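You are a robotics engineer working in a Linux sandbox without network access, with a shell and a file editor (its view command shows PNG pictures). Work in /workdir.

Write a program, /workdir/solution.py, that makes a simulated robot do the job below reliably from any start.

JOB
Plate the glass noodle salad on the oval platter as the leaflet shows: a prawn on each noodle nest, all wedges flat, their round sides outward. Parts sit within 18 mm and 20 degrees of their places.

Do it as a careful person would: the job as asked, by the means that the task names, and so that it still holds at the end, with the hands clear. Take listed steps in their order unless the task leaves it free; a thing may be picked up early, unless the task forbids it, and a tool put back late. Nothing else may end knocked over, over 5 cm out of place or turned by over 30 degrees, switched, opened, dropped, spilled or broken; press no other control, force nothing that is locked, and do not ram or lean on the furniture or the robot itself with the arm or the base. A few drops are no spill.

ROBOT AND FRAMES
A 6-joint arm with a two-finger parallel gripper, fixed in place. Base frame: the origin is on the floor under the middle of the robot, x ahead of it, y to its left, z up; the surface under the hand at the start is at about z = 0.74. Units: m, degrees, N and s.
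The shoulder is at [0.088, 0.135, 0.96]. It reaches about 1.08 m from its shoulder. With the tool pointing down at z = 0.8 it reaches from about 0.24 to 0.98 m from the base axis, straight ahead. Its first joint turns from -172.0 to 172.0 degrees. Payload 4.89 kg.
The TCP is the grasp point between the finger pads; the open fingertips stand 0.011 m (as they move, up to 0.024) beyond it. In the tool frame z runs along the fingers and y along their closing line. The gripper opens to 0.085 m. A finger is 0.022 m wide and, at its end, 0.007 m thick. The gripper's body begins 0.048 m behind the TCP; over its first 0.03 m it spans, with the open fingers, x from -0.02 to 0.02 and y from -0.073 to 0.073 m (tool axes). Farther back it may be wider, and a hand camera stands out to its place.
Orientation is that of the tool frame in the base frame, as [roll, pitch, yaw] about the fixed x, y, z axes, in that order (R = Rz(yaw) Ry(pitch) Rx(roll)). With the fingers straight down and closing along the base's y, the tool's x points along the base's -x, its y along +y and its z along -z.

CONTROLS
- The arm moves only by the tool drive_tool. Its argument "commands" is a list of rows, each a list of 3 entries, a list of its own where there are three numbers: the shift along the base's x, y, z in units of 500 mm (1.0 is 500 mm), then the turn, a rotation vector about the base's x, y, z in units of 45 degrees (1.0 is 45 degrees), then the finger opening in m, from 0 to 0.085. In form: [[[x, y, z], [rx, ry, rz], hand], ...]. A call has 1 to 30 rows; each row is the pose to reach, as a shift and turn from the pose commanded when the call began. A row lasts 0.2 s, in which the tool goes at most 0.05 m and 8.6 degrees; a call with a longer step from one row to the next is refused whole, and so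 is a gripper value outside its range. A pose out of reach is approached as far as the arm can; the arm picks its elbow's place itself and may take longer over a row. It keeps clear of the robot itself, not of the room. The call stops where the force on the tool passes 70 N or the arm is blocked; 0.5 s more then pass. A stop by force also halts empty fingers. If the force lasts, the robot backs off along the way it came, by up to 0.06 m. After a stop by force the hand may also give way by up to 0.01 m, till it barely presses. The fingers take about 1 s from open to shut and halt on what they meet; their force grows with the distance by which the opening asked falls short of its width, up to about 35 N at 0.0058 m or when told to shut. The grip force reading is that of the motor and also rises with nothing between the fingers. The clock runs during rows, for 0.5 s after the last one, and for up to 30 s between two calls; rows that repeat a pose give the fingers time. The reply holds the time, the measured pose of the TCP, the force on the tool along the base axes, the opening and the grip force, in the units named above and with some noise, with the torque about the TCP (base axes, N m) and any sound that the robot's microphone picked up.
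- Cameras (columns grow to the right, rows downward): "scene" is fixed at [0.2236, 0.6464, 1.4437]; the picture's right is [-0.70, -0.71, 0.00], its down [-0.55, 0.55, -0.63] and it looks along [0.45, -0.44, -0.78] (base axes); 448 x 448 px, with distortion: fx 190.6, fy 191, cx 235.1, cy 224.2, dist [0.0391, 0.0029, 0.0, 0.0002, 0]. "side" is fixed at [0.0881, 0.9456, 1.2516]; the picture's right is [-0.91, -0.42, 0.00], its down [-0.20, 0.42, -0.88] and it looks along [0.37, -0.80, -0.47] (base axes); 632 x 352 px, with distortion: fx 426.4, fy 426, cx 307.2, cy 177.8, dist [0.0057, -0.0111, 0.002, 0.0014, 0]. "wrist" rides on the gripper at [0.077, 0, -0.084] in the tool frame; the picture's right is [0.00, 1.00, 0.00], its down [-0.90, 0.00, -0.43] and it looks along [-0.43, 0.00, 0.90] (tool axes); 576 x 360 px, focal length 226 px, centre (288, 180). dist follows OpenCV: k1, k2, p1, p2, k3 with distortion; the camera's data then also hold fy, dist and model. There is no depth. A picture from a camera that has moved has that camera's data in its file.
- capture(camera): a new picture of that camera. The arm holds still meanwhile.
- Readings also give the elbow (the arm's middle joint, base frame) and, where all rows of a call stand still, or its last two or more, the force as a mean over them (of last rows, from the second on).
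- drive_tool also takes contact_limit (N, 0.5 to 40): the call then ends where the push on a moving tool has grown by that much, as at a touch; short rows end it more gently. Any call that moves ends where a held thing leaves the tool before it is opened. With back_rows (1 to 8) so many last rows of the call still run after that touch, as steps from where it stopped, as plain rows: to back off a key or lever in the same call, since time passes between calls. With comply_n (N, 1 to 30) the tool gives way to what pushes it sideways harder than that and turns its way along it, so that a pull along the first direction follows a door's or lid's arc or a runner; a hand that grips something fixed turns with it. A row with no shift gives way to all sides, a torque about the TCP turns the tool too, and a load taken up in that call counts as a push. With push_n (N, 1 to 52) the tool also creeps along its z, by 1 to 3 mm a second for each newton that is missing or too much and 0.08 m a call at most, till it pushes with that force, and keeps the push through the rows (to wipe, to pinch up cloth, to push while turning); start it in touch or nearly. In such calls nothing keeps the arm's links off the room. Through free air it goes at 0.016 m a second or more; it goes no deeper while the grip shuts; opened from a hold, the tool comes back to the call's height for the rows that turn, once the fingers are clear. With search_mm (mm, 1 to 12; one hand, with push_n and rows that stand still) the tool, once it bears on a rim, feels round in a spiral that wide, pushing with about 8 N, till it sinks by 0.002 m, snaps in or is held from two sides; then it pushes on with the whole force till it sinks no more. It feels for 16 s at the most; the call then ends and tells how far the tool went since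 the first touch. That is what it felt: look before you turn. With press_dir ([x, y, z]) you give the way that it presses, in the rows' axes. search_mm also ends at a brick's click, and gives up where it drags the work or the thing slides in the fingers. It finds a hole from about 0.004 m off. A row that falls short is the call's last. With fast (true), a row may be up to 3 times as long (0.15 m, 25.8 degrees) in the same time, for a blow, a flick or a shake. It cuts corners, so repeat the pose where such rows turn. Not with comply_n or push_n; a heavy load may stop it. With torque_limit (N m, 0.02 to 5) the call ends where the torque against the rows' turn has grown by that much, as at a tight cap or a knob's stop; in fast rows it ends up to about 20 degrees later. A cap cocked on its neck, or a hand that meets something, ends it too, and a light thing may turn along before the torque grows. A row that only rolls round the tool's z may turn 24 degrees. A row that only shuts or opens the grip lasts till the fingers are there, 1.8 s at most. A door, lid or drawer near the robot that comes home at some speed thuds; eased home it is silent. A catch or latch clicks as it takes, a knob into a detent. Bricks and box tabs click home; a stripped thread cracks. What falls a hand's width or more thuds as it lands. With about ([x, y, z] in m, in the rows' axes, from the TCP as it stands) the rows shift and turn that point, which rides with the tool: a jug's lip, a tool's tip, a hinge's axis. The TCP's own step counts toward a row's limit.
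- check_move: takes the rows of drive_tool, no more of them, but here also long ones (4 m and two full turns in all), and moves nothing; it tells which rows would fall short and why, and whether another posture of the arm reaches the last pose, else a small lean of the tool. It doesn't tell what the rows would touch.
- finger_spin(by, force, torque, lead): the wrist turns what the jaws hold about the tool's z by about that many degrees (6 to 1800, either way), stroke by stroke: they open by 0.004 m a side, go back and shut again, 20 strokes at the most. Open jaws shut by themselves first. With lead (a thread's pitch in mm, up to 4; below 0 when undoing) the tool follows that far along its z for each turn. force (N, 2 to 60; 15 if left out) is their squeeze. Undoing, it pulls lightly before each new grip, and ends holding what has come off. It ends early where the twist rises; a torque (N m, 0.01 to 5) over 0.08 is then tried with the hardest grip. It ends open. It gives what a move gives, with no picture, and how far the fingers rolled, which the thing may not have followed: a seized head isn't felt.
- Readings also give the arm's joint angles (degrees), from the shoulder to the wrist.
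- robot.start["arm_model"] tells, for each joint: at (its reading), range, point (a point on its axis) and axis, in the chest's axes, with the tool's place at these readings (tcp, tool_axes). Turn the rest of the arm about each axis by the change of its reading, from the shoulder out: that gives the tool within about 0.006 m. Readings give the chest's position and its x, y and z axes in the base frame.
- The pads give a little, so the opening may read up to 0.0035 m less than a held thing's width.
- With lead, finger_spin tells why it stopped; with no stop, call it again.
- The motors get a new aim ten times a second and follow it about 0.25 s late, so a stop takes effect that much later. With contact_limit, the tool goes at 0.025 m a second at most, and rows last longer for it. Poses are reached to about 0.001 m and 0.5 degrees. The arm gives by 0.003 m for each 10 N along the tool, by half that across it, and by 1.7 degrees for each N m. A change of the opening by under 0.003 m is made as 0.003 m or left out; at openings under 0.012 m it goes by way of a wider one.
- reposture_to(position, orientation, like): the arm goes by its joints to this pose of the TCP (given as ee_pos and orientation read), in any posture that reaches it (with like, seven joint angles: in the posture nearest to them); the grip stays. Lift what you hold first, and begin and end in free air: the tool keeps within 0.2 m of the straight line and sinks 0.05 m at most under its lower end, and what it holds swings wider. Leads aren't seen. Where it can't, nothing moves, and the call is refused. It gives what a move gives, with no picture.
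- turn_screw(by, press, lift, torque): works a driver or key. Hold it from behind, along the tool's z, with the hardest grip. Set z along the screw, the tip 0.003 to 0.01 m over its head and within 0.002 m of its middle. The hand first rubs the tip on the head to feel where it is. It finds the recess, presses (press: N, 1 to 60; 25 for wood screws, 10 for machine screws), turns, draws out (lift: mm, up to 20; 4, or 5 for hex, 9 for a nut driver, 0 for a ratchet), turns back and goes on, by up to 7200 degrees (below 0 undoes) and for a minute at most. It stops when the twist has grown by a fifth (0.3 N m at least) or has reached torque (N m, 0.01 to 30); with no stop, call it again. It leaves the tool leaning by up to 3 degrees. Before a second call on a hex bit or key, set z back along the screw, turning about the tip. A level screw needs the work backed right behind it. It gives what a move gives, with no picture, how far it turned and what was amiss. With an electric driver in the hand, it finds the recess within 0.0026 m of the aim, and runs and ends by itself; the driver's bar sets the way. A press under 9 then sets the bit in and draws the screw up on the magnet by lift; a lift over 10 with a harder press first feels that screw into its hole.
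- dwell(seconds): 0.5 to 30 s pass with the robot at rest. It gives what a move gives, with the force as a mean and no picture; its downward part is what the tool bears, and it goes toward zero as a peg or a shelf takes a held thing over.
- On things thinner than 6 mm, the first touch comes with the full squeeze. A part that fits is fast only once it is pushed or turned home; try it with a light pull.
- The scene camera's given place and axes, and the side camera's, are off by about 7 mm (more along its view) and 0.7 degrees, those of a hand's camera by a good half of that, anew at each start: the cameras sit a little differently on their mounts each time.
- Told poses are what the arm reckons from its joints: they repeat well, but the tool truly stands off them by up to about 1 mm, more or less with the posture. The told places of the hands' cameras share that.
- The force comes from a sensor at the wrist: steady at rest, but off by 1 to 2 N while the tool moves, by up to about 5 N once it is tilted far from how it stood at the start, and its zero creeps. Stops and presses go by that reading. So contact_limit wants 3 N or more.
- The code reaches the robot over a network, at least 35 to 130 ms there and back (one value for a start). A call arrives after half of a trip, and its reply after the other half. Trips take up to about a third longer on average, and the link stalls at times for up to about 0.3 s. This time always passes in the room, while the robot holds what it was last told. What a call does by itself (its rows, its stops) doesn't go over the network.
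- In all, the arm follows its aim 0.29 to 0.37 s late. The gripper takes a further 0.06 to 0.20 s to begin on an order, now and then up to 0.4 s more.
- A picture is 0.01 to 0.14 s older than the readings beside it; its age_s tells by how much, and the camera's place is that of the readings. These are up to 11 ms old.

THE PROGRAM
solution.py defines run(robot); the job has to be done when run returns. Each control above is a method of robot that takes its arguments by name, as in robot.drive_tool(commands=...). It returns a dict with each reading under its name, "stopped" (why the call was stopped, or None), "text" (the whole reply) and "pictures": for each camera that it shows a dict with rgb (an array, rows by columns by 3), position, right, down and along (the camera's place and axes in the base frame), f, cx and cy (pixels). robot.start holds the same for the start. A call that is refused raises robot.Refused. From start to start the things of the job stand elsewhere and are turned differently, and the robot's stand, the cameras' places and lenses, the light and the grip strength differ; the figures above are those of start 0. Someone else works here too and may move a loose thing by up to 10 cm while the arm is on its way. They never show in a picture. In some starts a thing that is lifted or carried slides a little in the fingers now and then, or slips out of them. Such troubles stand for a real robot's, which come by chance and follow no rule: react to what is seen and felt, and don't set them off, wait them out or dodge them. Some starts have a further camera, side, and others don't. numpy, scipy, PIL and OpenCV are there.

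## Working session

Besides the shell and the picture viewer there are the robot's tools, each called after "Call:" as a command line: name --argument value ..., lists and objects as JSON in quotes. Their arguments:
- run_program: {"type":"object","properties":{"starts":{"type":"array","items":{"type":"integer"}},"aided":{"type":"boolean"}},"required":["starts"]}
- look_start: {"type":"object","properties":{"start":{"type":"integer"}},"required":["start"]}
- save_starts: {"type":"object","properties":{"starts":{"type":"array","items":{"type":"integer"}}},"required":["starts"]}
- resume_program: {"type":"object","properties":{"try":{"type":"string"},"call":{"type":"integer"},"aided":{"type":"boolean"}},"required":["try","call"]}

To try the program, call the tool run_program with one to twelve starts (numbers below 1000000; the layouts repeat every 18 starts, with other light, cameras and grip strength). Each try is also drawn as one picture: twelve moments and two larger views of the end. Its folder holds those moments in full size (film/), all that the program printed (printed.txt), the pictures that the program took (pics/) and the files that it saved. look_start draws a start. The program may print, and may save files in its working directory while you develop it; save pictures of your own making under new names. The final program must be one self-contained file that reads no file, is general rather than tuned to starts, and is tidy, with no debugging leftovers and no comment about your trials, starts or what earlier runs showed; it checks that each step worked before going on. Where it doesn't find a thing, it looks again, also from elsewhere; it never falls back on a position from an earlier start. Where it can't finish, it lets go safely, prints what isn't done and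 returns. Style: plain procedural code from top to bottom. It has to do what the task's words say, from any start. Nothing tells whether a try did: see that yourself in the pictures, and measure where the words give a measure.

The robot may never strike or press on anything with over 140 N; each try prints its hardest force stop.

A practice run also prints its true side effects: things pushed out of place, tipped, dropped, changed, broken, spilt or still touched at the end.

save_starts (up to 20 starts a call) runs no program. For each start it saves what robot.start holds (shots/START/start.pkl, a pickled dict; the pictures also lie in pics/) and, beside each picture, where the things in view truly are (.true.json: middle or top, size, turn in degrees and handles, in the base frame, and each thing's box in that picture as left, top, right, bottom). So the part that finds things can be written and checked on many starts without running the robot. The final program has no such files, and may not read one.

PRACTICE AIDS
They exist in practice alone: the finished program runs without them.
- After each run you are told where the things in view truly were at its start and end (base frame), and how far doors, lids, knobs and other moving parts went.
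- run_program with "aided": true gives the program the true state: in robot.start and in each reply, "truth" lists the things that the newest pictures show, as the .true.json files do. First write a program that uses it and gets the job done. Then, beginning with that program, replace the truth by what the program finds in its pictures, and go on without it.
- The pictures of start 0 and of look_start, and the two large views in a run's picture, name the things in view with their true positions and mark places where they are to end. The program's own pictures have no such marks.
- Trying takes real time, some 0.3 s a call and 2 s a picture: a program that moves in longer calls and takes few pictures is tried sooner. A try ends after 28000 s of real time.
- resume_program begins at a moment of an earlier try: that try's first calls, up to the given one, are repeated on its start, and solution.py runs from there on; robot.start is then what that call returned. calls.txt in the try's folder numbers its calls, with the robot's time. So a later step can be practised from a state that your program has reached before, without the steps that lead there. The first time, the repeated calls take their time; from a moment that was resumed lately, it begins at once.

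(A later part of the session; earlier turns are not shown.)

```bash
cd /workdir && cat src/c_views.py src/e_parts.py
```

```text
# ---------------------------------------------------------------- pictures

def make_view(picture, mount=np.zeros(6)):
    """A picture with its camera; mount is the camera's shift and turn from where it is said to be."""
    axes = np.array([picture["right"], picture["down"], picture["along"]], float)
    return SimpleNamespace(
        picture=picture, at=np.array(picture["position"]) + mount[:3] @ axes,
        axes=Rotation.from_rotvec(mount[3:]).as_matrix() @ axes,
        focal=np.array([picture["f"], picture.get("fy", picture["f"])]),
        centre=np.array([picture["cx"], picture["cy"]]) - 0.5, dist=picture.get("dist"))


def project(view, points):
    local = (points - view.at) @ view.axes.T
    xy = local[..., :2] / np.maximum(local[..., 2:], 1e-3)
    if view.dist is not None:
        k1, k2, p1, p2, k3 = view.dist
        r2 = np.minimum((xy ** 2).sum(-1, keepdims=True), 5)
        xy = xy * (1 + r2 * (k1 + r2 * (k2 + r2 * k3)) + 2 * (xy @ [[p2], [p1]])) + r2 * [p2, p1]
    return xy * view.focal + view.centre


def sample(image, pixels):
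    table = np.clip(pixels, -9, 9999).astype(np.float32).reshape(-1, pixels.shape[-2], 2)
    values = [cv2.remap(image, table[k:k + 30000], None, cv2.INTER_LINEAR) for k in range(0, len(table), 30000)]
    return np.concatenate(values).reshape(pixels.shape[:-1] + image.shape[2:])


def log_colour(rgb):
    """Brightness, redness and yellowness, as logarithms of green, red over green and green over blue."""
    red, green, blue = np.moveaxis(np.log(np.asarray(rgb, np.float32) + 4), -1, 0)
    return np.stack([green, red - green, green - blue], -1)


def hue_of(colour):
    return np.degrees(np.arctan2(colour[..., 2], colour[..., 1])), np.hypot(colour[..., 1], colour[..., 2])


def within(value, low, high, soft):
    return np.clip(np.minimum(value - low, high - value) / soft + 1, 0, 1)


def clear_of_fingers(xy):
    """Whether rays of the hand camera (right and down over along) pass the open fingers."""
    across, down = np.abs(xy[..., 0]), xy[..., 1]
    return (down < 0.10) | ((across < 0.24) & (down < 0.58)) | ((across > 0.70) & (down < 0.36))


def develop(view, white):
    """Add to a view of the hand camera its colours, the part free of the fingers, and its edges.

    An edge is kept as a vector of twice its normal's angle, so that its two sides count alike.
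    """
    rgb = view.picture["rgb"].astype(np.float32)
    view.colour = log_colour(rgb) - np.float32(white)
    rays = (np.moveaxis(np.mgrid[:rgb.shape[0], :rgb.shape[1]][::-1], 0, -1) - view.centre) / view.focal
    view.free = clear_of_fingers(rays).astype(np.float32)
    smooth, level = cv2.GaussianBlur(rgb, (0, 0), 0.6), cv2.GaussianBlur(rgb, (0, 0), 4) + 6
    channels = np.float32([[0, 1, 0], [1.8, -1.8, 0], [0, 1.3, -1.3]])
    gx, gy = (cv2.transform(cv2.Scharr(smooth, -1, *order) / 32 / level, channels) for order in ((1, 0), (0, 1)))
    energy = (gx * gx + gy * gy).sum(-1)
    direction = np.dstack([(gx * gx - gy * gy).sum(-1), 2 * (gx * gy).sum(-1)]) * view.free[..., None]
    floor = max(0.025 ** 2, 3 * float(np.median(energy)))
    view.sharp = direction / (cv2.dilate(energy, np.ones((3, 3))) + floor)[..., None]
    view.broad = direction / (energy + floor)[..., None]
    return view


def outline_in(view, model, p, R):
    """Pixels, doubled normals and weights of a model's outline in a view, for many poses at once."""
    eye = np.einsum("nji,nj->ni", R, view.at - p)[:, None]
    sight = eye - model[:, :3]
    facing = np.maximum((sight * model[:, 6:9]).sum(-1), (sight * model[:, 9:12]).sum(-1)) >= 0
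    points = model[:, :3] + model[:, 12:13] * unit(np.cross(model[:, 3:6], sight))
    axes = R.transpose(0, 2, 1)
    pixels = project(view, points @ axes + p[:, None])
    step = unit(project(view, (points + 1e-4 * model[:, 3:6]) @ axes + p[:, None]) - pixels)
    normals = np.stack([step[..., 1] ** 2 - step[..., 0] ** 2, -2 * step[..., 0] * step[..., 1]], -1)
    weights = facing * model[:, 13]
    return pixels, normals * (weights / weights.sum(-1, keepdims=True))[..., None]


def outline_score(views, model, p, R):
    total = 0.0
    for view in views:
        pixels, normals = outline_in(view, model, p, R)
        total = total + (sample(view.sharp, pixels) * normals).sum((1, 2))
    return total / len(views)


def climb(score, spread, rounds=9, count=90):
    """The offsets from zero, of about the given spread, at which a score of many offsets is highest."""
    random = np.random.default_rng(0)
    best, cover = np.zeros(len(spread)), np.eye(len(spread))
    for _ in range(rounds):
        tries = best + random.standard_normal((count, len(spread))) @ np.linalg.cholesky(cover).T
        tries[0] = best
        good = tries[np.argsort(-score(tries * spread))[:count // 7]]
        cover = 0.3 * cover + 0.7 * (good - best).T @ (good - best) / len(good)
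        best = good.mean(0)
    return best * spread


def refine(views, model, pose, spread, rounds=9):
    """Fit a pose to the edges in the views; spread bounds the search in x, y, z and the turns about them."""
    def moved(offsets):
        return pose.p + offsets[:, :3], Rotation.from_rotvec(offsets[:, 3:], degrees=True).as_matrix() @ pose.R

    p, R = moved(climb(lambda d: outline_score(views, model, *moved(d)), np.array(spread, float), rounds)[None])
    return make_pose(p[0], R[0], score=float(outline_score(views, model, p, R)[0]))


def mosaic(views, points, feature, power=6):
    """A feature of the views at points in space, mostly from the nearest view, and the distance of that view."""
    total, weights, nearest = 0.0, 1e-9, np.inf
    for view in views:
        pixels = project(view, points)
        distance = np.where(sample(view.free, pixels) > 0.99, np.linalg.norm(points - view.at, axis=-1), np.inf)
        weight = (0.4 / distance)[..., None] ** power
        total = total + weight * feature(view, pixels).reshape(points.shape[:-1] + (-1,))
        weights, nearest = weights + weight, np.minimum(nearest, distance)
    return (total / weights).astype(np.float32), nearest


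def colour_at(view, pixels):
    return sample(view.colour, pixels)


def sheet(pose, xs, ys):
    """A raster of points in the xy plane of a pose."""
    return posed(pose, at_height(grid(xs, ys), 0.0)).reshape(len(xs), len(ys), 3)


def morph(image, operation, cells):
    disc = cv2.getStructuringElement(cv2.MORPH_ELLIPSE, (cells, cells))
    return cv2.morphologyEx(image.astype(np.float32), operation, disc)


# ---------------------------------------------------------------- finding the parts

LOW = 0.7
ON_NEST_BONUS = 0.3  # a prawn stands out less against the noodles
# The outline score from which a part counts as seen, and the ways in which it may lie, each with its handicap.
CLEAR_FIT = {"nest": 0.17, "prawn": 0.42, "onion": 0.42, "tomato": 0.42, "lime": 0.42, "bowl": 0.3}
STANCES = {kind: [(np.eye(3), 0.0), (turn([1, 0, 0], 90), 0.05), (turn([1, 0, 0], -90), 0.15)] for kind in WEDGES}
STANCES.update(prawn=[(np.eye(3), 0.0), (turn([1, 0, 0], 180), 0.08)], other=[(np.eye(3), 0.0)])


def colour_match(kind, colour):
    """How well colours suit a kind of part, from 0 to 1."""
    hue, strength = hue_of(colour)
    if kind == "tomato":
        return within(hue, 15, np.maximum(39, 25 + 13 * strength), 5) * within(strength, 0.6, 9, 0.3)
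    if kind == "prawn":
        return within(hue, 10, 43, 6) * within(strength, 0.2, 0.7, 0.12)
    if kind == "lime":
        return within(hue, 88, 106, 12 + 18 * (hue > 100)) * within(strength, 0.42, 9, 0.15)
    if kind == "bowl":
        return within(hue, 42, 62, 7) * within(strength, 0.7, 9, 0.25)
    if kind == "nest":
        return within(hue, 62, 82, 7) * within(strength, 0.17, 0.5, 0.1)
    return within(colour[..., 1], -0.05, 0.07, 0.06) * within(colour[..., 2], -0.03, 0.22, 0.1)


def likeness(kind, view, pixels):
    """A cheap cue for a kind of part: its colour, and for the pale ones their brightness or their strands."""
    colour = colour_at(view, pixels)
    match = colour_match(kind, colour)
    if kind == "onion":
        return np.clip(1.6 * (colour[..., 0] - colour[..., 2] + 1.5), 0, None)
    if kind == "nest":
        return 2.5 * match * np.linalg.norm(sample(view.broad, pixels), axis=-1)
    return match


def candidates(world, views, kind, points):
    """Points of a raster of 2 mm at which a kind of part may lie."""
    cue, distance = mosaic(views, points, lambda view, pixels: likeness(kind, view, pixels), 2)
    cue = cv2.GaussianBlur(morph(cue, cv2.MORPH_TOPHAT, 33 if kind in ROUND else 19), (0, 0), 3 if kind in WEDGES else 5)
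    peaks = (cue == cv2.dilate(cue, np.ones((11, 11)))) & (cue > 0.14) & (distance < 0.7)
    size = oval_size(local(world.platter, points))
    peaks &= (furniture(world, points, -0.01) == 0) & ((size < 1.0) | (size > RIM))
    peaks &= local(world.table, points)[..., 0] > world.near - 0.01
    return points[peaks][np.argsort(-cue[peaks])]


def rough_poses(views, kind, xy, heights, stance):
    """For each height, the best of all turns and of the places round xy, for a part in the given stance."""
    R = turn(UP, np.arange(0, 1 if kind in ROUND else 360, 10.0)) @ stance
    steps = np.arange(-0.012, 0.0125, 0.0015)
    places = grid(heights, xy[0] + steps, xy[1] + steps)[:, [1, 2, 0]]
    middle = places.mean(0)
    total = 0.0
    for view in views:
        pixels, normals = outline_in(view, OUTLINE[kind, tilt_of(stance) > 45][::2], np.tile(middle, (len(R), 1)), R)
        shifts = (project(view, places) - project(view, middle)).astype(np.float32)
        found = sample(view.broad, pixels.astype(np.float32)[:, None] + shifts[None, :, None])
        total = total + np.einsum("ypmc,ymc->yp", found, normals.astype(np.float32)) / len(views)
    poses = []
    for scores, spots in zip(np.split(total, len(heights), axis=1), np.split(places, len(heights))):
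        which, where = np.unravel_index(np.argmax(scores), scores.shape)
        poses.append(make_pose(spots[where], R[which], score=float(scores.max())))
    return poses


def settled(world, kind, pose, margin):
    """A level pose lowered onto what is under it, aslant if that is a board's edge; margin widens the boards."""
    sole = SOLE[kind] @ pose.R.T
    plane = np.c_[np.ones(len(sole)), sole[:, :2]]
    height, *slope = linprog([1, 0, 0], -plane, -support(world, pose.p + sole, margin), bounds=(None, None)).x
    normal = unit(UP - at_height(slope, 0.0))
    tilt = turn(np.cross(UP, normal), np.degrees(np.arccos(normal[2])))
    return make_pose(at_height(pose.p, height + SIZE[kind][2] / 2 / normal[2]), tilt @ pose.R)


def ways_to_rest(world, kind, rough):
    """The different poses in which a part may come to rest from its rough poses, each with a handicap."""
    ways = []
    for margin in (0.0, -0.003, 0.003, -0.008, 0.008):
        for pose in rough:
            way = settled(world, kind, pose, margin)
            if all(abs(way.p[2] - old.p[2]) > 0.001 or apart(way.p, old.p) > 0.004 or angle_between(way.R, old.R) > 25
                   for old, _ in ways):
                ways.append((way, 4 * abs(margin)))
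    return ways


def fit_part(world, views, kind, xy, levels, stance):
    """The best pose of a part near xy: resting on one of the levels, across two of them, or on something else."""
    standing = tilt_of(stance) > 45
    uneven = len(levels) > 1 and not standing
    heights = np.array(levels + [np.mean(levels)] * uneven) - (BODY[kind] @ stance.T)[:, 2].min()
    rough = sorted(rough_poses(views, kind, xy, heights, stance), key=lambda pose: -pose.score)
    if rough[0].score * colour_fit(views, kind, rough[0]) < 0.85 * CLEAR_FIT[kind]:
        return None
    model, spin, stereo = OUTLINE[kind, standing], 0 if kind in ROUND else 4, len(views) > 1
    fits = []
    for start, handicap in ways_to_rest(world, kind, rough) if uneven else [(pose, 0.0) for pose in rough]:
        lean = 1.5 * (tilt_of(start.R @ stance.T) > 2 and kind != "nest")
        fit = refine(views, model, start, [0.001, 0.001, 0.0003 * stereo, lean, lean, spin], 7)
        fit.score *= 1 - 2 * handicap - 50 * abs(fit.p[2] - start.p[2])
        fit.p[2] = start.p[2]
        fits.append(fit)
    best = max(fits, key=lambda pose: pose.score)
    if stereo and kind != "nest" and not standing and best.score < 1.4 * CLEAR_FIT[kind]:
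        free = refine(views, model, rough[0], [0.001, 0.001, 0.002, 7, 7, spin], 13)
        propped = free.p[2] > best.p[2] + 0.003 and posed(free, BODY[kind])[:, 2].min() > levels[0] - 0.002
        if propped and free.score > best.score + 0.1 and tilt_of(free.R @ stance.T) < 45:
            return free
    return best


def colour_fit(views, kind, pose):
    """How well the colours inside a part at that pose suit its kind, from 0.25 to 1."""
    standing = tilt_of(pose.R) > 45
    inner = posed(pose, INNER[kind] * [1, 1, 0 if standing else np.sign(pose.R[2, 2])])
    matches = []
    for view in views:
        colour = np.median(colour_at(view, project(view, inner)), axis=0)
        match = colour_match("nest" if kind == "onion" and standing else kind, colour)
        if kind == "onion" and not standing:
            around = colour_at(view, project(view, posed(pose, BODY[kind] * [1.2, 1.4, 1])))
            match *= within(colour[0] - colour[2] - np.percentile(around[:, 0] - around[:, 2], 60), 0.12, 9, 0.12)
        matches.append(match)
    return min(1.0, 0.25 + 0.5 * (max(matches) + np.mean(matches)))


def shape_fit(views, kind, pose):
    """How clearly the views show the outline of a part at that pose; from 1 up it is taken to be there.

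    Edges that all run one way, as those of a board or a finger, count for nothing.
    """
    model = OUTLINE[kind, tilt_of(pose.R) > 45]
    shapes = []
    for view in views:
        pixels, normals = (values[0] for values in outline_in(view, model, pose.p[None], pose.R[None]))
        votes = (sample(view.sharp, pixels) * normals).sum(-1)
        crosswise = (votes.sum() - np.linalg.norm(votes @ unit(normals))) / (1 - np.linalg.norm(normals.sum(0)))
        shapes.append(min(votes.sum(), 1.15 * crosswise))
    return np.mean(shapes) / CLEAR_FIT[kind]


def levels_round(world, point):
    """The heights of the surfaces that a part at about this point may rest on."""
    heights = support(world, np.r_[point[None], point + ring(0.015, 0.0, 12), point + ring(0.032, 0.0, 24)])
    known = world.table.p[2] + np.array([0.0, LEAF_HEIGHT, BOARD_HEIGHT])
    return [float(level) for level in known if (np.abs(heights - level) < 1e-7).any()] or [float(heights[0])]


def identify(world, views, kind, point, levels):
    """The part of that kind near the point, in whichever way it lies, or None."""
    near = sorted((view for view in views if in_sight(world, view, point)), key=lambda view: np.linalg.norm(view.at - point))
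    near = [view for view in near[:3] if np.linalg.norm(view.at - point) < 1.6 * np.linalg.norm(near[0].at - point)]
    best = None
    for stance, handicap in STANCES.get(kind, STANCES["other"]) if near else ():
        pose = fit_part(world, near, kind, point, levels, stance)
        if pose is not None:
            sure = shape_fit(near, kind, pose) * colour_fit(near, kind, pose) - handicap
            part = make_pose(pose.p, pose.R, kind=kind, stance=stance, sure=sure)
            part.sure += ON_NEST_BONUS * any(rides_on(part, nest) for nest in world.parts)
            best = part if best is None or part.sure > best.sure else best
        if best is not None and best.sure > 1.25 and kind != "prawn":
            break
    return best if best is not None and best.sure > LOW else None


def find_parts(world, views, middle, radius, expected=()):
    """All parts that the views show within a radius of a point; expected ones are looked for where they last were."""
    steps = np.arange(-radius - 0.03, radius + 0.03, 0.002)
    points = sheet(make_pose(middle, np.eye(3)), steps, steps)
    nest_top = world.platter.p[2] + SIZE["nest"][2]
    found = []
    for kind, on_nest in [(kind, False) for kind in SIZE] + [("prawn", True)]:
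        level = nest_top if on_nest else world.table.p[2] + 0.005
        spots = list(candidates(world, views, kind, at_height(points, level + SIZE[kind][2] - 0.003)))
        spots += [part.p for part in expected if part.kind == kind and (part.p[2] > nest_top) == on_nest
                  and all(apart(part.p, spot) > 0.008 for spot in spots)]
        for spot in spots:
            if apart(spot, middle) < radius + 0.01 and (not on_nest or oval_size(local(world.platter, spot)) < 1):
                found.append(identify(world, views, kind, spot, [nest_top] if on_nest else levels_round(world, spot)))
    parts = []
    for part in sorted(filter(None, found), key=lambda part: -part.sure):
        if not any(clashes(part, other) for other in parts):
            parts.append(part)
    return parts


def clashes(a, b):
    """Whether two parts would fill the same space, so that only one of them can be there."""
    reach = (SIZE[a.kind][1] + SIZE[b.kind][1]) / 2
    return apart(a.p, b.p) < 0.75 * reach and abs(a.p[2] - b.p[2]) < (SIZE[a.kind][2] + SIZE[b.kind][2]) / 2 - 0.005 + 0.02 * (a.kind == b.kind)


def rides_on(part, nest):
    return nest.kind == "nest" and apart(part.p, nest.p) < 0.02 and part.p[2] > nest.p[2] + 0.012
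```

```bash
cd /workdir && cat src/d_room.py src/z_trace.py exp/focus.py exp/drops.py; cut -c1-220 src/b_shapes.py
```

```text
# ---------------------------------------------------------------- the platter and the room

def best_match(evidence, wanted, unwanted, places, yaws):
    """The place and yaw at which there is most evidence at the wanted points and least at the unwanted ones."""
    best = make_pose(places[0], np.eye(3), score=-np.inf)
    for R in turn(UP, yaws):
        plus, minus = (evidence(places[:, None] + points @ R.T).mean(1) for points in (wanted, unwanted))
        which = np.argmax(plus - minus)
        if plus[which] - minus[which] > best.score:
            best = make_pose(places[which], R, score=float(plus[which] - minus[which]))
    return best


def spot_platter(views, middle, span, step):
    """The platter's rough pose, by its green leaf in a rim that is not green; None if no view shows it."""
    greens = []
    for view in views:
        colour = log_colour(view.picture["rgb"])
        greens.append(within(colour[..., 1], -9, -0.16, 0.1) * within(colour[..., 2], 0.3, 9, 0.15))

    def green(points):
        return np.max([sample(mask, project(view, points)) for view, mask in zip(views, greens)], axis=0)

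    steps = np.arange(-span, span, step)
    found = best_match(green, np.r_[oval(0.92, 32), oval(0.6, 12)], oval(1.12, 32),
                       middle + at_height(grid(steps, steps), 0.0), np.arange(0, 180, step * 600))
    return found if found.score > 0.3 else None


def leaf_edge(view, platter, reach):
    """Where a view shows the leaf's edge: points of the platter, and the pixels and normals found for them."""
    edge = oval(1.0)
    pixels = project(view, posed(platter, edge))
    step = unit(np.roll(pixels, -1, 0) - np.roll(pixels, 1, 0))
    normals = step[:, ::-1] * [-1, 1]
    offsets = np.arange(-reach - 2, reach + 2.1, 0.5)
    strips = sample(view.picture["rgb"].astype(np.float32), pixels[:, None] + offsets[:, None] * normals[:, None])
    rise = strips[:, 4:, 2] - strips[:, :-4, 2]
    rows, peak = np.arange(len(edge)), np.clip(rise.argmax(1), 2, rise.shape[1] - 3)
    around = np.maximum(rise[rows[:, None], peak[:, None] + np.arange(-2, 3)] - rise[rows, peak][:, None] / 2, 0)
    shift = offsets[peak + 2] + 0.5 * around @ np.arange(-2, 3) / (around.sum(1) + 1e-6)
    inner, outer = strips[:, 0], strips[:, -1]
    good = ((rise[rows, peak] > 0.3 * outer[:, 2]) & (outer[:, 2] > 1.5 * inner[:, 2]) & (strips.min((1, 2)) > 2)
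            & (inner[:, 1] > 1.15 * inner[:, 0]) & (inner[:, 1] > 1.3 * inner[:, 2]))
    return edge[good], (pixels + shift[:, None] * normals)[good], normals[good]


def fit_leaf(pictures, platter, mount, calibrate):
    """Fit the platter's pose, and to calibrate also the hand camera's mount, to the leaf's edge.

    Gives the pose, the mount and the number of edge points that agree with them.
    """
    def unpack(x):
        pose = make_pose(platter.p + [x[0], x[1], 0.0], turn(UP, x[2]) @ platter.R)
        return pose, mount + x[3:] if calibrate else mount

    def misfit(x, edges):
        pose, offset = unpack(x)
        gaps = [((project(make_view(picture, offset), posed(pose, edge)) - pixels) * normals).sum(1)
                for picture, (edge, pixels, normals) in zip(pictures, edges)]
        return np.concatenate(gaps + [x[:3] * [1, 1, 0.01]] + 10 * [offset / np.repeat([0.03, 0.05], 3)])

    x = np.zeros(9 if calibrate else 3)
    for reach in (12, 6, 3):
        pose, offset = unpack(x)
        edges = [leaf_edge(make_view(picture, offset), pose, reach) for picture in pictures]
        fit = least_squares(misfit, x, args=(edges,), loss="cauchy", f_scale=reach / 6, x_scale="jac")
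        x = fit.x
    return *unpack(x), int((np.abs(fit.fun[:-63]) < 1.5).sum())


def rim_white(views, platter):
    """The colour of the platter's white rim, by which the other colours are judged."""
    points = posed(platter, oval(1.09) + 0.005 * UP)
    rgb = np.concatenate([sample(view.picture["rgb"], project(view, points)) for view in views])
    rgb = rgb[rgb.min(1) > 60]
    unclipped = rgb[rgb.max(1) < 250]
    return np.median(log_colour(unclipped if len(unclipped) > 30 else rgb), axis=0)


def woodiness(colour):
    hue, strength = hue_of(colour)
    return within(hue, 45, 80, 8) * within(strength, 0.26, 0.7, 0.08) * within(colour[..., 0], -1.4, 9, 0.2)


def map_table(world):
    """The table's frame (x away from the robot, from the platter) and its near, far, right and left ends."""
    steps = np.arange(-0.9, 0.9, 0.004)
    middle = at_height(world.platter.p, world.platter.p[2] - LEAF_HEIGHT)
    points = sheet(make_pose(middle, np.eye(3)), steps, steps)
    colour, distance = mosaic(world.views, points, colour_at)
    wood = morph((woodiness(colour) > 0.5) & (distance < 0.85), cv2.MORPH_OPEN, 7) > 0
    labels, _ = ndimage.label(ndimage.binary_dilation(wood, iterations=10))
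    wood &= labels == np.argmax(np.bincount(labels[wood]))
    border = (wood & ~ndimage.binary_erosion(wood) & ndimage.binary_erosion(distance < 0.85, iterations=3))

    def straightness(yaw):
        spots = (points[border] - middle) @ turn(UP, yaw)
        return sum((np.histogram(spots[:, axis], np.arange(-1.3, 1.3, 0.006))[0] ** 2).sum() for axis in (0, 1))

    world.table = make_pose(middle, turn(UP, max(heading(middle) + np.arange(-45, 45, 0.5), key=straightness)))
    spots = local(world.table, points[wood])
    world.near, world.far = np.percentile(spots[:, 0], [0.2, 99.8])
    world.right, world.left = np.percentile(spots[:, 1], [0.1, 99.9])


def map_leaflet(world):
    """The pose of the leaflet's foot (x to its back), found as a long pale edge on the wood behind the platter."""
    def wood(points):
        return mosaic(world.views, points, lambda view, pixels: woodiness(colour_at(view, pixels)))[0][..., 0]

    xs, ys = np.arange(-0.1, 0.7, 0.004), np.arange(-0.7, 0.7, 0.004)
    points = sheet(world.table, xs, ys)
    raster = np.where(oval_size(local(world.platter, points)) < RIM + 0.05, 1, wood(points)).astype(np.float32)

    def paper(spots):
        return 1 - sample(raster, (local(world.table, spots)[..., 1::-1] - [ys[0], xs[0]]) / 0.004)

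    half, height = LEAFLET[0] / 2, LEAFLET[1]
    inside = at_height(grid([0.005, 0.015, 0.04], np.linspace(-half + 0.01, half - 0.01, 15)), 0.0)
    outside = at_height(np.r_[grid([-0.005, -0.015], np.linspace(-half, half, 15)),
                              grid([0.0, 0.01, 0.02], [-half - 0.025, -half - 0.01, half + 0.01, half + 0.025])], 0.0)
    places = posed(world.table, at_height(grid(np.arange(0.1, 0.45, 0.005), np.arange(-0.3, 0.3, 0.008)), 0.0))
    foot = best_match(paper, inside, outside, places, heading(world.table.R[:, 0]) + np.arange(-30, 31, 2.0))
    slope = height * turn([0, 1, 0], LEAFLET_LEAN) @ UP
    corners = np.array([[0, half, 0] + slope / 2, [0, half, 0], [0, -half, 0], [0, -half, 0] + slope / 2])
    model = np.concatenate([curve(np.linspace(a, b, 20)) for a, b in zip(corners, corners[1:])])
    views = [view for view in world.views if sample(view.free, project(view, posed(foot, inside))).mean() > 0.5]
    world.leaflet = refine(views or world.views, model, foot, [0.005, 0.005, 0, 0, 0, 1.5]) if foot.score > 0.4 else None


def fit_board(world, points):
    """A board's pose and half sizes, from points that lie on it."""
    middle, size, yaw = cv2.minAreaRect(np.float32(points[:, :2] * 1000))
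    pose = make_pose(at_height(np.array(middle) / 1000, points[0, 2]), turn(UP, yaw))
    half = np.array(size) / 2000
    views = sorted(world.views, key=lambda view: np.linalg.norm(view.at - pose.p))[:6]
    line = np.linspace(-0.9, 0.9, 25)

    def side_scores(axis, sign, reaches, R):
        points = np.zeros((len(line), 3))
        points[:, 1 - axis] = line * half[1 - axis]
        places = pose.p + np.outer(sign * reaches, R[:, axis])
        return outline_score(views, curve(points), places, np.tile(R, (len(places), 1, 1)))

    steps = np.arange(-0.010, 0.0101, 0.0005)
    fits = []
    for R in turn(UP, np.arange(-3, 3.1, 0.3)) @ pose.R:
        scores = np.array([[side_scores(axis, sign, half[axis] + steps, R) for sign in (-1, 1)] for axis in (0, 1)])
        fits.append((scores.max(-1).sum(), R, half[:, None] + steps[scores.argmax(-1)]))
    _, R, reaches = max(fits, key=lambda fit: fit[0])
    return make_pose(pose.p + R[:, :2] @ (reaches[:, 1] - reaches[:, 0]) / 2, R, half=reaches.mean(1))


def map_boards_and_cloth(world):
    """The boards are large grey patches on the table, the cloth is a patch of blue checks."""
    xs, ys = np.arange(world.near, world.far, 0.002), np.arange(world.right + 0.02, world.left, 0.002)
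    points = sheet(world.table, xs, ys) + BOARD_HEIGHT * UP
    colour, distance = mosaic(world.views, points, colour_at)
    off_platter = oval_size(local(world.platter, points)) > RIM + 0.05
    blue = morph((colour[..., 2] < -0.22) & off_platter, cv2.MORPH_OPEN, 3)
    cloth = morph(morph(blue, cv2.MORPH_CLOSE, 25), cv2.MORPH_OPEN, 11)
    world.cloth = make_pose(points[0, 0], world.table.R, mask=morph(cloth, cv2.MORPH_DILATE, 9))
    grey = (colour[..., 1:].sum(-1) < 0.2) & (colour[..., 0] > -1.4) & (distance < 0.85) & off_platter
    grey &= (world.cloth.mask == 0) & (leaflet_height(world, points, 0.03) == 0)
    labels, count = ndimage.label(morph(ndimage.binary_fill_holes(grey), cv2.MORPH_OPEN, 17))
    world.boards = []
    for label in range(1, count + 1):
        patch = points[labels == label]
        if len(patch) * 0.002 ** 2 > 0.025 and local(world.table, patch.mean(0))[0] < 0.2:
            world.boards.append(fit_board(world, patch))


def leaflet_height(world, points, margin):
    """How high the leaflet and its stand rise over the table under the points."""
    if world.leaflet is None:
        return np.zeros(points.shape[:-1])
    spots = local(world.leaflet, points)
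    lean = np.radians(LEAFLET_LEAN)
    depth = LEAFLET[1] * np.sin(lean)
    under = (np.abs(spots[..., 1]) < LEAFLET[0] / 2 + margin) & (spots[..., 0] < 2 * depth + margin)
    return under * np.clip((spots[..., 0] + margin) / np.tan(lean), 0, LEAFLET[1] * np.cos(lean) + margin)


def support(world, points, margin=0.0):
    """The height of the table, a board or the platter under the points."""
    height = np.zeros(points.shape[:-1])
    for board in world.boards:
        height[(np.abs(local(board, points)[..., :2]) < board.half + margin).all(-1)] = BOARD_HEIGHT
    size = oval_size(local(world.platter, points))
    dish = np.interp(size, [1.03, RIM - 0.05], [LEAF_HEIGHT, RIM_HEIGHT])
    return world.table.p[2] + np.where(size < RIM + 0.01 + margin / LEAF[1], dish, height)


def furniture(world, points, margin):
    """The height of what is to be given a wide berth: the leaflet, the cloth and whatever lies past the table."""
    spots = local(world.table, points)
    outside = (spots[..., 0] > world.far) | (spots[..., 1] < world.right + margin) | (spots[..., 1] > world.left)
    height = np.maximum(leaflet_height(world, points, margin), 2.0 * outside)
    if world.cloth is not None:
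        cells = local(world.cloth, points)[..., 1::-1] / 0.002
        height = np.maximum(height, 0.04 * (sample(world.cloth.mask, cells) > 0.5))
    return np.where(height > 0, world.table.p[2] + height, 0.0)


def in_sight(world, view, point, radius=0.024):
    """Whether a view shows all of a thing at that point."""
    rays = np.linspace(point + 0.02 * UP, view.at, 25)
    return (sample(view.free, project(view, point + ring(radius, 0.0, 8))).min() > 0.99
            and (leaflet_height(world, rays, 0.01) < rays[:, 2] - world.table.p[2]).all())




import pickle, time
LOG = SimpleNamespace(looks=[], held=[], t0=time.time())
def fmt(a):
    if isinstance(a, (np.ndarray, list)) and len(a) and not isinstance(a[0], str): return str(np.round(np.asarray(a, float), 4).tolist())
    return str(round(float(a), 4)) if isinstance(a, (float, np.floating)) else str(a)
LOG.lines=[]
_print=print
def print(*a):
    LOG.lines.append(' '.join(map(str,a)))
    if not str(a[0]).startswith('.') or 'time' in str(a[0]): _print(*a)
def trace(*a): print('.', *map(fmt, a))
def show(q):
    t = ''
    T = [t for t in LOG.world.state.get('truth') or [] if q.kind in t['name'] and apart(np.array(t['centre']), q.p) < .02]
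    if T: t = f" err{np.round((q.p - T[0]['centre']) * 1e3).astype(int).tolist()},{wrap(heading(q.R[:, 0]) - T[0]['yaw']) * (q.kind not in ROUND):.0f},t{T[0]['tilt']}"
    return f"{q.kind}{np.round(q.p * 1e3).astype(int).tolist()} y{heading(q.R[:, 0]):.0f} t{tilt_of(q.R):.0f}{'F' if q.R[2, 2] < -.5 else ''} s{q.sure:.2f}{t}"
def trace_parts(name, parts): print('.', name, ' | '.join(map(show, parts)))
def trace_look(world, point, views, found):
    LOG.looks.append((point, [v.picture for v in views], world.state.get('truth'), world.platter))
    trace_parts(f'look{len(LOG.looks) - 1}', sorted(found, key=lambda q: apart(q.p, point))[:7])
def trace_plan(part, plan):
    if plan is None: return print('. no plan')
    print(f". plan {part.kind} cost {plan.cost:.1f} width {plan.grasp.width:.4f} entry {plan.entry_gap:.4f} snug {plan.snug} lean {tilt_of(plan.pick.R):.0f} rel {fmt(plan.grasp.p)} goal {fmt(plan.goal.p)} {'' if on_platter(LOG.world, plan.goal) else 'STAGE'}")
def trace_held(world, plan, score):
    tool = tool_pose(world); frame = carried_along(make_pose(0 * UP, np.eye(3)), plan.grasp, tool)
    T = [t for t in world.state.get('truth') or [] if plan.part.kind in t['name'] and np.linalg.norm(np.array(t['centre']) - frame.p) < .03]
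    true = T and f"true {fmt(np.round((T[0]['centre'] - frame.p) @ tool.R * 1e3, 1))} y{wrap(T[0]['yaw'] - heading(frame.R[:, 0])):.0f} t{T[0]['tilt']}"
    print(f". held {plan.part.kind} {score and round(score, 2)} f{world.state['grip_force']} {true}")
def trace_start(world): LOG.world = world
def trace_world(world):
    LOG.survey = dict({k: v for k, v in vars(world).items() if k not in ('robot', 'views')}, pictures=[v.picture for v in world.views])
    LOG.survey = pickle.loads(pickle.dumps(LOG.survey))
    print('. table', fmt([heading(world.table.R[:, 0]), world.near, world.far, world.right, world.left]), 'boards', [fmt(b.half * 2) for b in world.boards], 'leaflet', world.leaflet and fmt(world.leaflet.p))
def trace_end(world):
    for step in RECIPE:
        pl = place_of(world, step)
        for q in world.parts:
            if q.kind == step[0] and apart(q.p, pl.p) < .025: print('. end', step, np.round(local(world.platter, q.p)[:2] * 1e3, 1), round(wrap(heading(q.R[:, 0]) - heading(pl.R[:, 0]))) * (q.kind not in ROUND), round(tilt_of(q.R)), round(q.sure, 2), world.tries[step])
    print('. time', world.state['time'], 'real', round(time.time() - LOG.t0))
_run = run
def run(robot):
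    try: _run(robot)
    finally: open('trace.txt','w').write('\n'.join(LOG.lines)+'\n'); pickle.dump(dict(survey=getattr(LOG, 'survey', None), looks=LOG.looks, held=LOG.held), open('log.pkl', 'wb'))

# ---- dev only: handle just the awkward parts
FOCUS=[('onion',.317,.492),('prawn',.323,-.123),('lime',.739,.193),('nest',.778,.259),('tomato',.249,.612),('tomato',.305,.637),('onion',-.001,.518),('tomato',.366,.841),('prawn',.265,-.008)]
def plate(world):
    for kind,x,y in FOCUS:
        if not known(world,kind,np.array([x,y,0]),.012) or kind=='prawn': continue
        step=[s for s in RECIPE if s[0]==kind and not is_done(world,s)][-1]
        spare=[p for p in world.parts if p.kind==kind and apart(p.p,np.array([x,y]))>.012 and not on_platter(world,p)]
        if kind=='onion' and int(world.mount[0]*1e6)%2 and x>.3:
            p=known(world,kind,np.array([x,y,0]),.012)[0]; world.failed+=2*[make_pose(p.p,p.R@DOWN)]; trace('forced lengthwise')
        for _ in range(5):
            mine=[p for p in world.parts if p.kind==kind and all(apart(p.p,q.p)>.01 for q in spare) and not is_plated(world,p,RECIPE)]
            if not mine: break
            trace('step',step,_,world.state['time']); transfer(world,mine[0],step)
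    trace_end(world); RECIPE.clear()

# ---- dev only: let go of a part on the way now and then, to try the recovery
_rows=rows_to; RNG=None
def rows_to(world,poses):
    global RNG
    RNG=RNG or np.random.default_rng(int(abs(world.mount[0])*1e7)) if hasattr(world,'mount') else None
    rows=_rows(world,poses)
    if world.held is not None and len(rows)>4 and apart(poses[0].p,poses[-1].p)>.1 and not hasattr(world.held,'dropped') and RNG.random()<.3:
        k=int(RNG.integers(len(rows)//3,len(rows))); world.held.dropped=True; trace('DROP',world.held.part.kind,poses[k].p,local(world.platter,poses[k].p))
        for r in rows[max(k-2,0):k+1]: r[2]+=.008
        rows.append(rows[-1][:2]+[float(world.gap)])
    return rows
# ---------------------------------------------------------------- shapes of the parts

def curve(points, thickness=0.0, faces=None, weight=1.0):
    """Rows of an outline model: point, tangent, two adjoining face normals, tube radius and weight."""
    middle, tangent = (points[1:] + points[:-1]) / 2, unit(np.diff(points, axis=0))
    normals = np.zeros((len(middle), 6))
    if faces is not None:
        normals[:, :3] = faces[0]
        normals[:, 3:] = np.cross(tangent, UP) if faces[1] is None else faces[1]
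    return np.c_[middle, tangent, normals, np.broadcast_to(thickness, len(middle)), np.full(len(middle), weight)]


def wedge_rim(kind, z, inset=0.0):
    length, width, _ = SIZE[kind]
    t = np.linspace(0, np.pi, 27)
    arc = np.c_[(length / 2 - inset) * np.cos(t), (width - inset) * np.sin(t) - width / 2]
    return at_height(np.r_[arc, np.linspace(arc[-1], arc[0], 21)[1:]], z)


def prawn_spine():
    """Centre line of a prawn from head to tail, and its half thickness there."""
    knots = np.array([(9.5, 8.5, 6.6), (-0.8, 13.6, 6.9), (-10.8, 9.5, 6.4), (-14.8, -0.8, 5.8),
                      (-10.5, -10.8, 4.6), (0.0, -15.7, 3.6), (7.0, -14.2, 3.2), (12.7, -10.2, 3.9)]) / 1000
    along = np.r_[0, np.cumsum(np.linalg.norm(np.diff(knots[:, :2], axis=0), axis=1))]
    smooth = CubicSpline(along, knots)(np.linspace(0, along[-1], 31))
    return at_height(smooth, 0.0), smooth[:, 2]


def outline_model(kind, standing=False):
    """The edges by which a part is recognised; those on its underside count for little."""
    length, width, height = SIZE[kind]
    top = height / 2
    if kind == "nest":
        strands = [curve(ring(r, z, 24)) for r, z in ((0.008, top), (0.012, top), (0.016, top - 0.001))]
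        return np.concatenate(strands + [curve(ring(0.015, 0.0), 0.0105, weight=2.0)])
    if kind == "bowl":
        return np.r_[curve(ring(length / 2 - 0.0012, top)), curve(ring(length / 2 - 0.004, top - 0.004))]
    if kind == "prawn":
        spine, thickness = prawn_spine()
        ends = [((0.0155, 0.0045), (0.009, 0.0029)), ((0.009, 0.0029), (0.0035, 0.005)), ((0.0098, -0.0072), (0.0156, -0.0132))]
        return np.concatenate([curve(spine, thickness[1:]), curve(spine[::-2], thickness[-2::-2])]
                              + [curve(at_height(np.linspace(*end, 4), 0.0), weight=2.0) for end in ends])
    inset = 0.0008 if kind == "lime" else 0.0
    minor = 1.0 if standing else 0.15
    edges = [curve(wedge_rim(kind, top, inset), faces=(UP, None)), curve(wedge_rim(kind, -top), faces=(-UP, None), weight=minor)]
    for side in (-1, 1):
        axis = np.linspace([0, -width / 2, side * top], [0, -width / 2, -side * top], 9)
        edges.append(curve(axis + [side * length / 2, 0, 0], faces=([0, -1, 0], [side, 0, 0]), weight=minor if standing else 0.1))
        if standing:
            edges.append(curve(axis, length / 2, faces=2 * [[-side, 0.12, 0]]))
    return np.concatenate(edges)


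def inner_points(kind):
    """Points at which a part shows its own colour."""
    top = SIZE[kind][2] / 2
    if kind == "prawn":
        return prawn_spine()[0][:-4]
    if kind in ROUND:
        return np.r_[ring(0.007, top - 0.004, 12), ring(0.014, top - 0.004, 20)]
    return np.r_[wedge_rim(kind, top)[::2] * [0.7, 0.7, 0.8], wedge_rim(kind, top)[::4] * [0.35, 0.35, 0.8]]


def body_points(kind):
    """Points that span a part's body."""
    length, _, height = SIZE[kind]
    top = height / 2
    if kind == "prawn":
        spine, thickness = prawn_spine()
        ways = [unit(spine), UP, -UP]
        return np.concatenate([spine + thickness[:, None] * way for way in ways])
    if kind == "nest":
        return np.r_[ring(length / 2, 0.0), ring(0.019, top), ring(0.019, -top)]
    if kind == "bowl":
        return np.r_[ring(length / 2, top), ring(length / 2 - 0.002, -top)]
    return np.r_[wedge_rim(kind, top), wedge_rim(kind, -top)]


def sole_points(kind):
    """Points on which a part rests when it lies flat, seen from above."""
    rim = prawn_spine()[0] * 1.1 if kind == "prawn" else ring(0.021, 0.0) if kind in ROUND else wedge_rim(kind, 0.0)
    return np.r_[rim, rim / 2]


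BODY = {kind: body_points(kind) for kind in SIZE}
OUTLINE = {(kind, standing): outline_model(kind, standing) for kind in SIZE for standing in (False, True)}
INNER = {kind: inner_points(kind) for kind in SIZE}
SOLE = {kind: sole_points(kind) for kind in SIZE}
```

```bash
cd /workdir && grep -n -i "roll\|standing\|55" src_v010/h_grasp.py src_v010/i_main.py; ls runs/009_start17 runs/012_start53 runs/012_start53/pics | head -60; grep -n "lime" runs/009_start17/printed.txt | grep -v "^.*stock" | cut -c1-260 | tail -40
```

```text
src_v010/h_grasp.py:19:def is_standing(part):
src_v010/h_grasp.py:29:    return [(0, 0.0), (180, 0.0)] + ([] if is_standing(part) else [(90, 5.0), (-90, 5.0)])
src_v010/h_grasp.py:38:    if is_standing(part):
src_v010/h_grasp.py:125:    if is_standing(part):
src_v010/h_grasp.py:137:    """Poses on free flat spots in easy reach, from which a part can be gripped anew; a standing one is tipped over."""
src_v010/h_grasp.py:154:        for yaw, roll, lift in grid(range(0, 360, 30), *(([55, -55], [0.004, 0.008]) if is_standing(part) else ([0], [0.0005]))):
src_v010/h_grasp.py:155:            R = turn(UP, yaw) @ turn([1, 0, 0], roll)
runs/009_start17:
calls.txt
film
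film.png
log.pkl
pics
printed.txt
solution.py
trace.txt

runs/012_start53:
calls.txt
film
film.png
log.pkl
pics
printed.txt
solution.py
trace.txt

runs/012_start53/pics:
000_scene.json
000_scene.png
000_side.json
000_side.png
000_wrist.json
000_wrist.png
003_wrist.json
003_wrist.png
006_wrist.json
006_wrist.png
008_wrist.json
008_wrist.png
011_wrist.json
011_wrist.png
013_wrist.json
013_wrist.png
016_wrist.json
016_wrist.png
018_wrist.json
018_wrist.png
021_wrist.json
021_wrist.png
023_wrist.json
023_wrist.png
025_wrist.json
025_wrist.png
036_wrist.json
036_wrist.png
038_wrist.json
038_wrist.png
041_wrist.json
041_wrist.png
043_wrist.json
043_wrist.png
045_wrist.json
045_wrist.png
048_wrist.json
048_wrist.png
050_wrist.json
1:Looking for another lime.
6:Not done: the lime at (0.118, -0.022) on the platter.
```

```bash
cd /workdir && cut -c1-250 runs/012_start53/trace.txt | head -70; head -5 runs/012_start53/calls.txt; grep -c . runs/012_start53/calls.txt
```

```text
. short stopped in row 16: the force on the tool changed by as much as was asked; the commanded pose now lies on the row's line, as far along as the tool got [0.3676, 0.4784, 0.7702] [-0.2, 0.2, 0.7] 0.0 25.2 40.6 [-0.0004, 0.0002, -0.0201] [43.6, 30
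. touch [0.3676, 0.4784, 0.7702] [-0.2, 0.2, 0.7] stopped in row 16: the force on the tool changed by as much as was asked; the commanded pose now lies on the row's line, as far along as the tool got
. calibrated [0.3672, 0.4786, 0.7461] 34.8813 [-4.1804, 3.2686, 4.6196, 12.2034, -3.8547, -10.8504] 771
. stock bowl[562, 389, 758] y1 t17 s1.59 | onion[181, 857, 753] y-106 t19 s1.58 err[2, 1, -1],-0,t21 | tomato[211, 678, 757] y-29 t0 s1.50 err[0, 1, 1],-1,t0 | nest[512, 269, 763] y0 t0 s1.49 err[2, 2, 0],0,t0 | onion[140, 702, 757] y137 t0 s1.48 err
. table [45.0016, -0.2121, 0.5883, -0.659, 0.7467] boards ['[0.3079, 0.2279]', '[0.3051, 0.1909]'] leaflet [0.568, 0.5966, 0.7401]
. step ('lime', 0.118, -0.022, -90) 0 68.9
. look0 lime[739, 193, 750] y-138 t90 s1.18 | prawn[747, 148, 747] y-106 t0 s1.24 err[0, 2, 0],2,t0
. plan lime cost 4.2 width 0.0130 entry 0.0260 snug True lean 0 rel [-0.0036, -0.0, 0.0254] goal [0.6415, 0.2862, 0.7601] STAGE
. down None [0.1509, -0.1138, -0.892] [-0.2, -0.1, 2.9]
. grip 0.0126 0.0131 [0.1]
. grip 0.0122 0.0127 [1.7]
. held lime None f1.7 []
. held lime None f2.0 []
. placed [-0.2041, -0.4786, -0.5] None [-0.3, 0.0, 0.3] 1.7
. look1 lime[643, 287, 760] y30 t90 s1.23
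. step ('lime', 0.118, -0.022, -90) 1 139.0
. look2 lime[643, 286, 760] y-150 t90 s1.22
. push 0.06 [0.6526, 0.2683, 0.7821] [0.6699, 0.2378, 0.7867]
. look3 lime[656, 262, 760] y-151 t90 s1.13
. step ('lime', 0.118, -0.022, -90) 2 160.9
. look4 lime[656, 262, 760] y29 t90 s1.26 | lime[660, 199, 757] y-95 t0 s1.79 err[1, 2, 1],-0,t0
. push 0.06 [0.6462, 0.2798, 0.7821] [0.6292, 0.3104, 0.7867]
. look5 lime[643, 285, 760] y28 t90 s1.10 | lime[659, 198, 757] y-95 t0 s1.48 err[0, 1, 1],-0,t0
. step ('lime', 0.118, -0.022, -90) 3 188.2
. look6 lime[643, 285, 760] y29 t90 s1.27
. push 0.06 [0.6331, 0.3031, 0.7821] [0.6162, 0.3339, 0.7867]
. look7 lime[630, 308, 760] y28 t90 s1.16
. step ('lime', 0.118, -0.022, -90) 4 210.9
. look8 lime[630, 308, 760] y28 t90 s1.39
. push 0.06 [0.6397, 0.2899, 0.7821] [0.656, 0.2589, 0.7867]
. look9 lime[641, 287, 760] y-153 t90 s1.16
. step ('nest', 0.058, 0.0, 0) 0 231.8
. look10 nest[779, 262, 760] y-1 t18 s1.64 err[1, 3, 0],0,t19
. plan nest cost 1.7 width 0.0520 entry 0.0650 snug False lean 18 rel [0.0, 0.0, 0.0126] goal [0.4148, 0.5118, 0.7596] 
. down None [-1.018, -0.3711, 0.6309] [-0.1, -0.4, 0.0]
. grip 0.0512 0.0511 [0.2]
. grip 0.0508 0.0511 [0.0]
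. grip 0.0504 0.0507 [1.2]
. held nest None f1.2 true [1.0, -2.2, 1.3] y-146 t19
. held nest None f1.5 true [0.2, -1.2, 1.0] y-147 t2
. platter [-0.445, 0.6146, 0.0] 0.0389 53
. placed [0.0321, -0.0366, 0.179] None [-0.1, 0.2, 0.6] 0.5
. look11 nest[416, 511, 759] y0 t0 s1.72 err[0, 0, 0],0,t0
. step ('tomato', 0.078, -0.056, 180) 0 276.2
. look12 tomato[248, 613, 751] y151 t17 s1.55 err[-1, 1, 0],-1,t15 | tomato[210, 678, 757] y-29 t0 s1.93 err[-1, 1, 1],-1,t0
. plan tomato cost 2.4 width 0.0250 entry 0.0380 snug False lean 17 rel [-0.0035, -0.0001, 0.0222] goal [0.4632, 0.4773, 0.7531] 
. down None [-0.7128, 0.0157, 0.6074] [0.1, -0.1, 0.1]
. grip 0.0246 0.0243 [0.2]
. grip 0.0242 0.0243 [0.1]
. grip 0.0238 0.0239 [0.8]
. held tomato None f1.3 true [-1.5, 0.5, -0.1] y-1 t15
. held tomato None f0.8 true [-0.4, -1.7, 0.0] y0 t2
. platter [-0.5422, 0.6225, 0.0] 0.012 47
. placed [-0.1801, 0.3102, 0.3182] None [0.0, -0.2, 0.2] 1.4
. look13 tomato[464, 477, 753] y-145 t0 s1.53 err[0, 0, 1],-0,t0 | nest[416, 512, 759] y0 t0 s1.65 err[0, 1, 0],0,t0
. end ('nest', 0.058, 0.0, 0) [59.2 -0.8] 0 0 1.65 0
. end ('tomato', 0.078, -0.056, 180) [ 79.1 -56.5] 0 0 1.53 0
. time 322.2 real 385
. time 325.5 real 387
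1 2.6 s drive_tool
2 4.9 s drive_tool
3 5.1 s capture
4 6.4 s drive_tool
5 6.5 s capture
193
```

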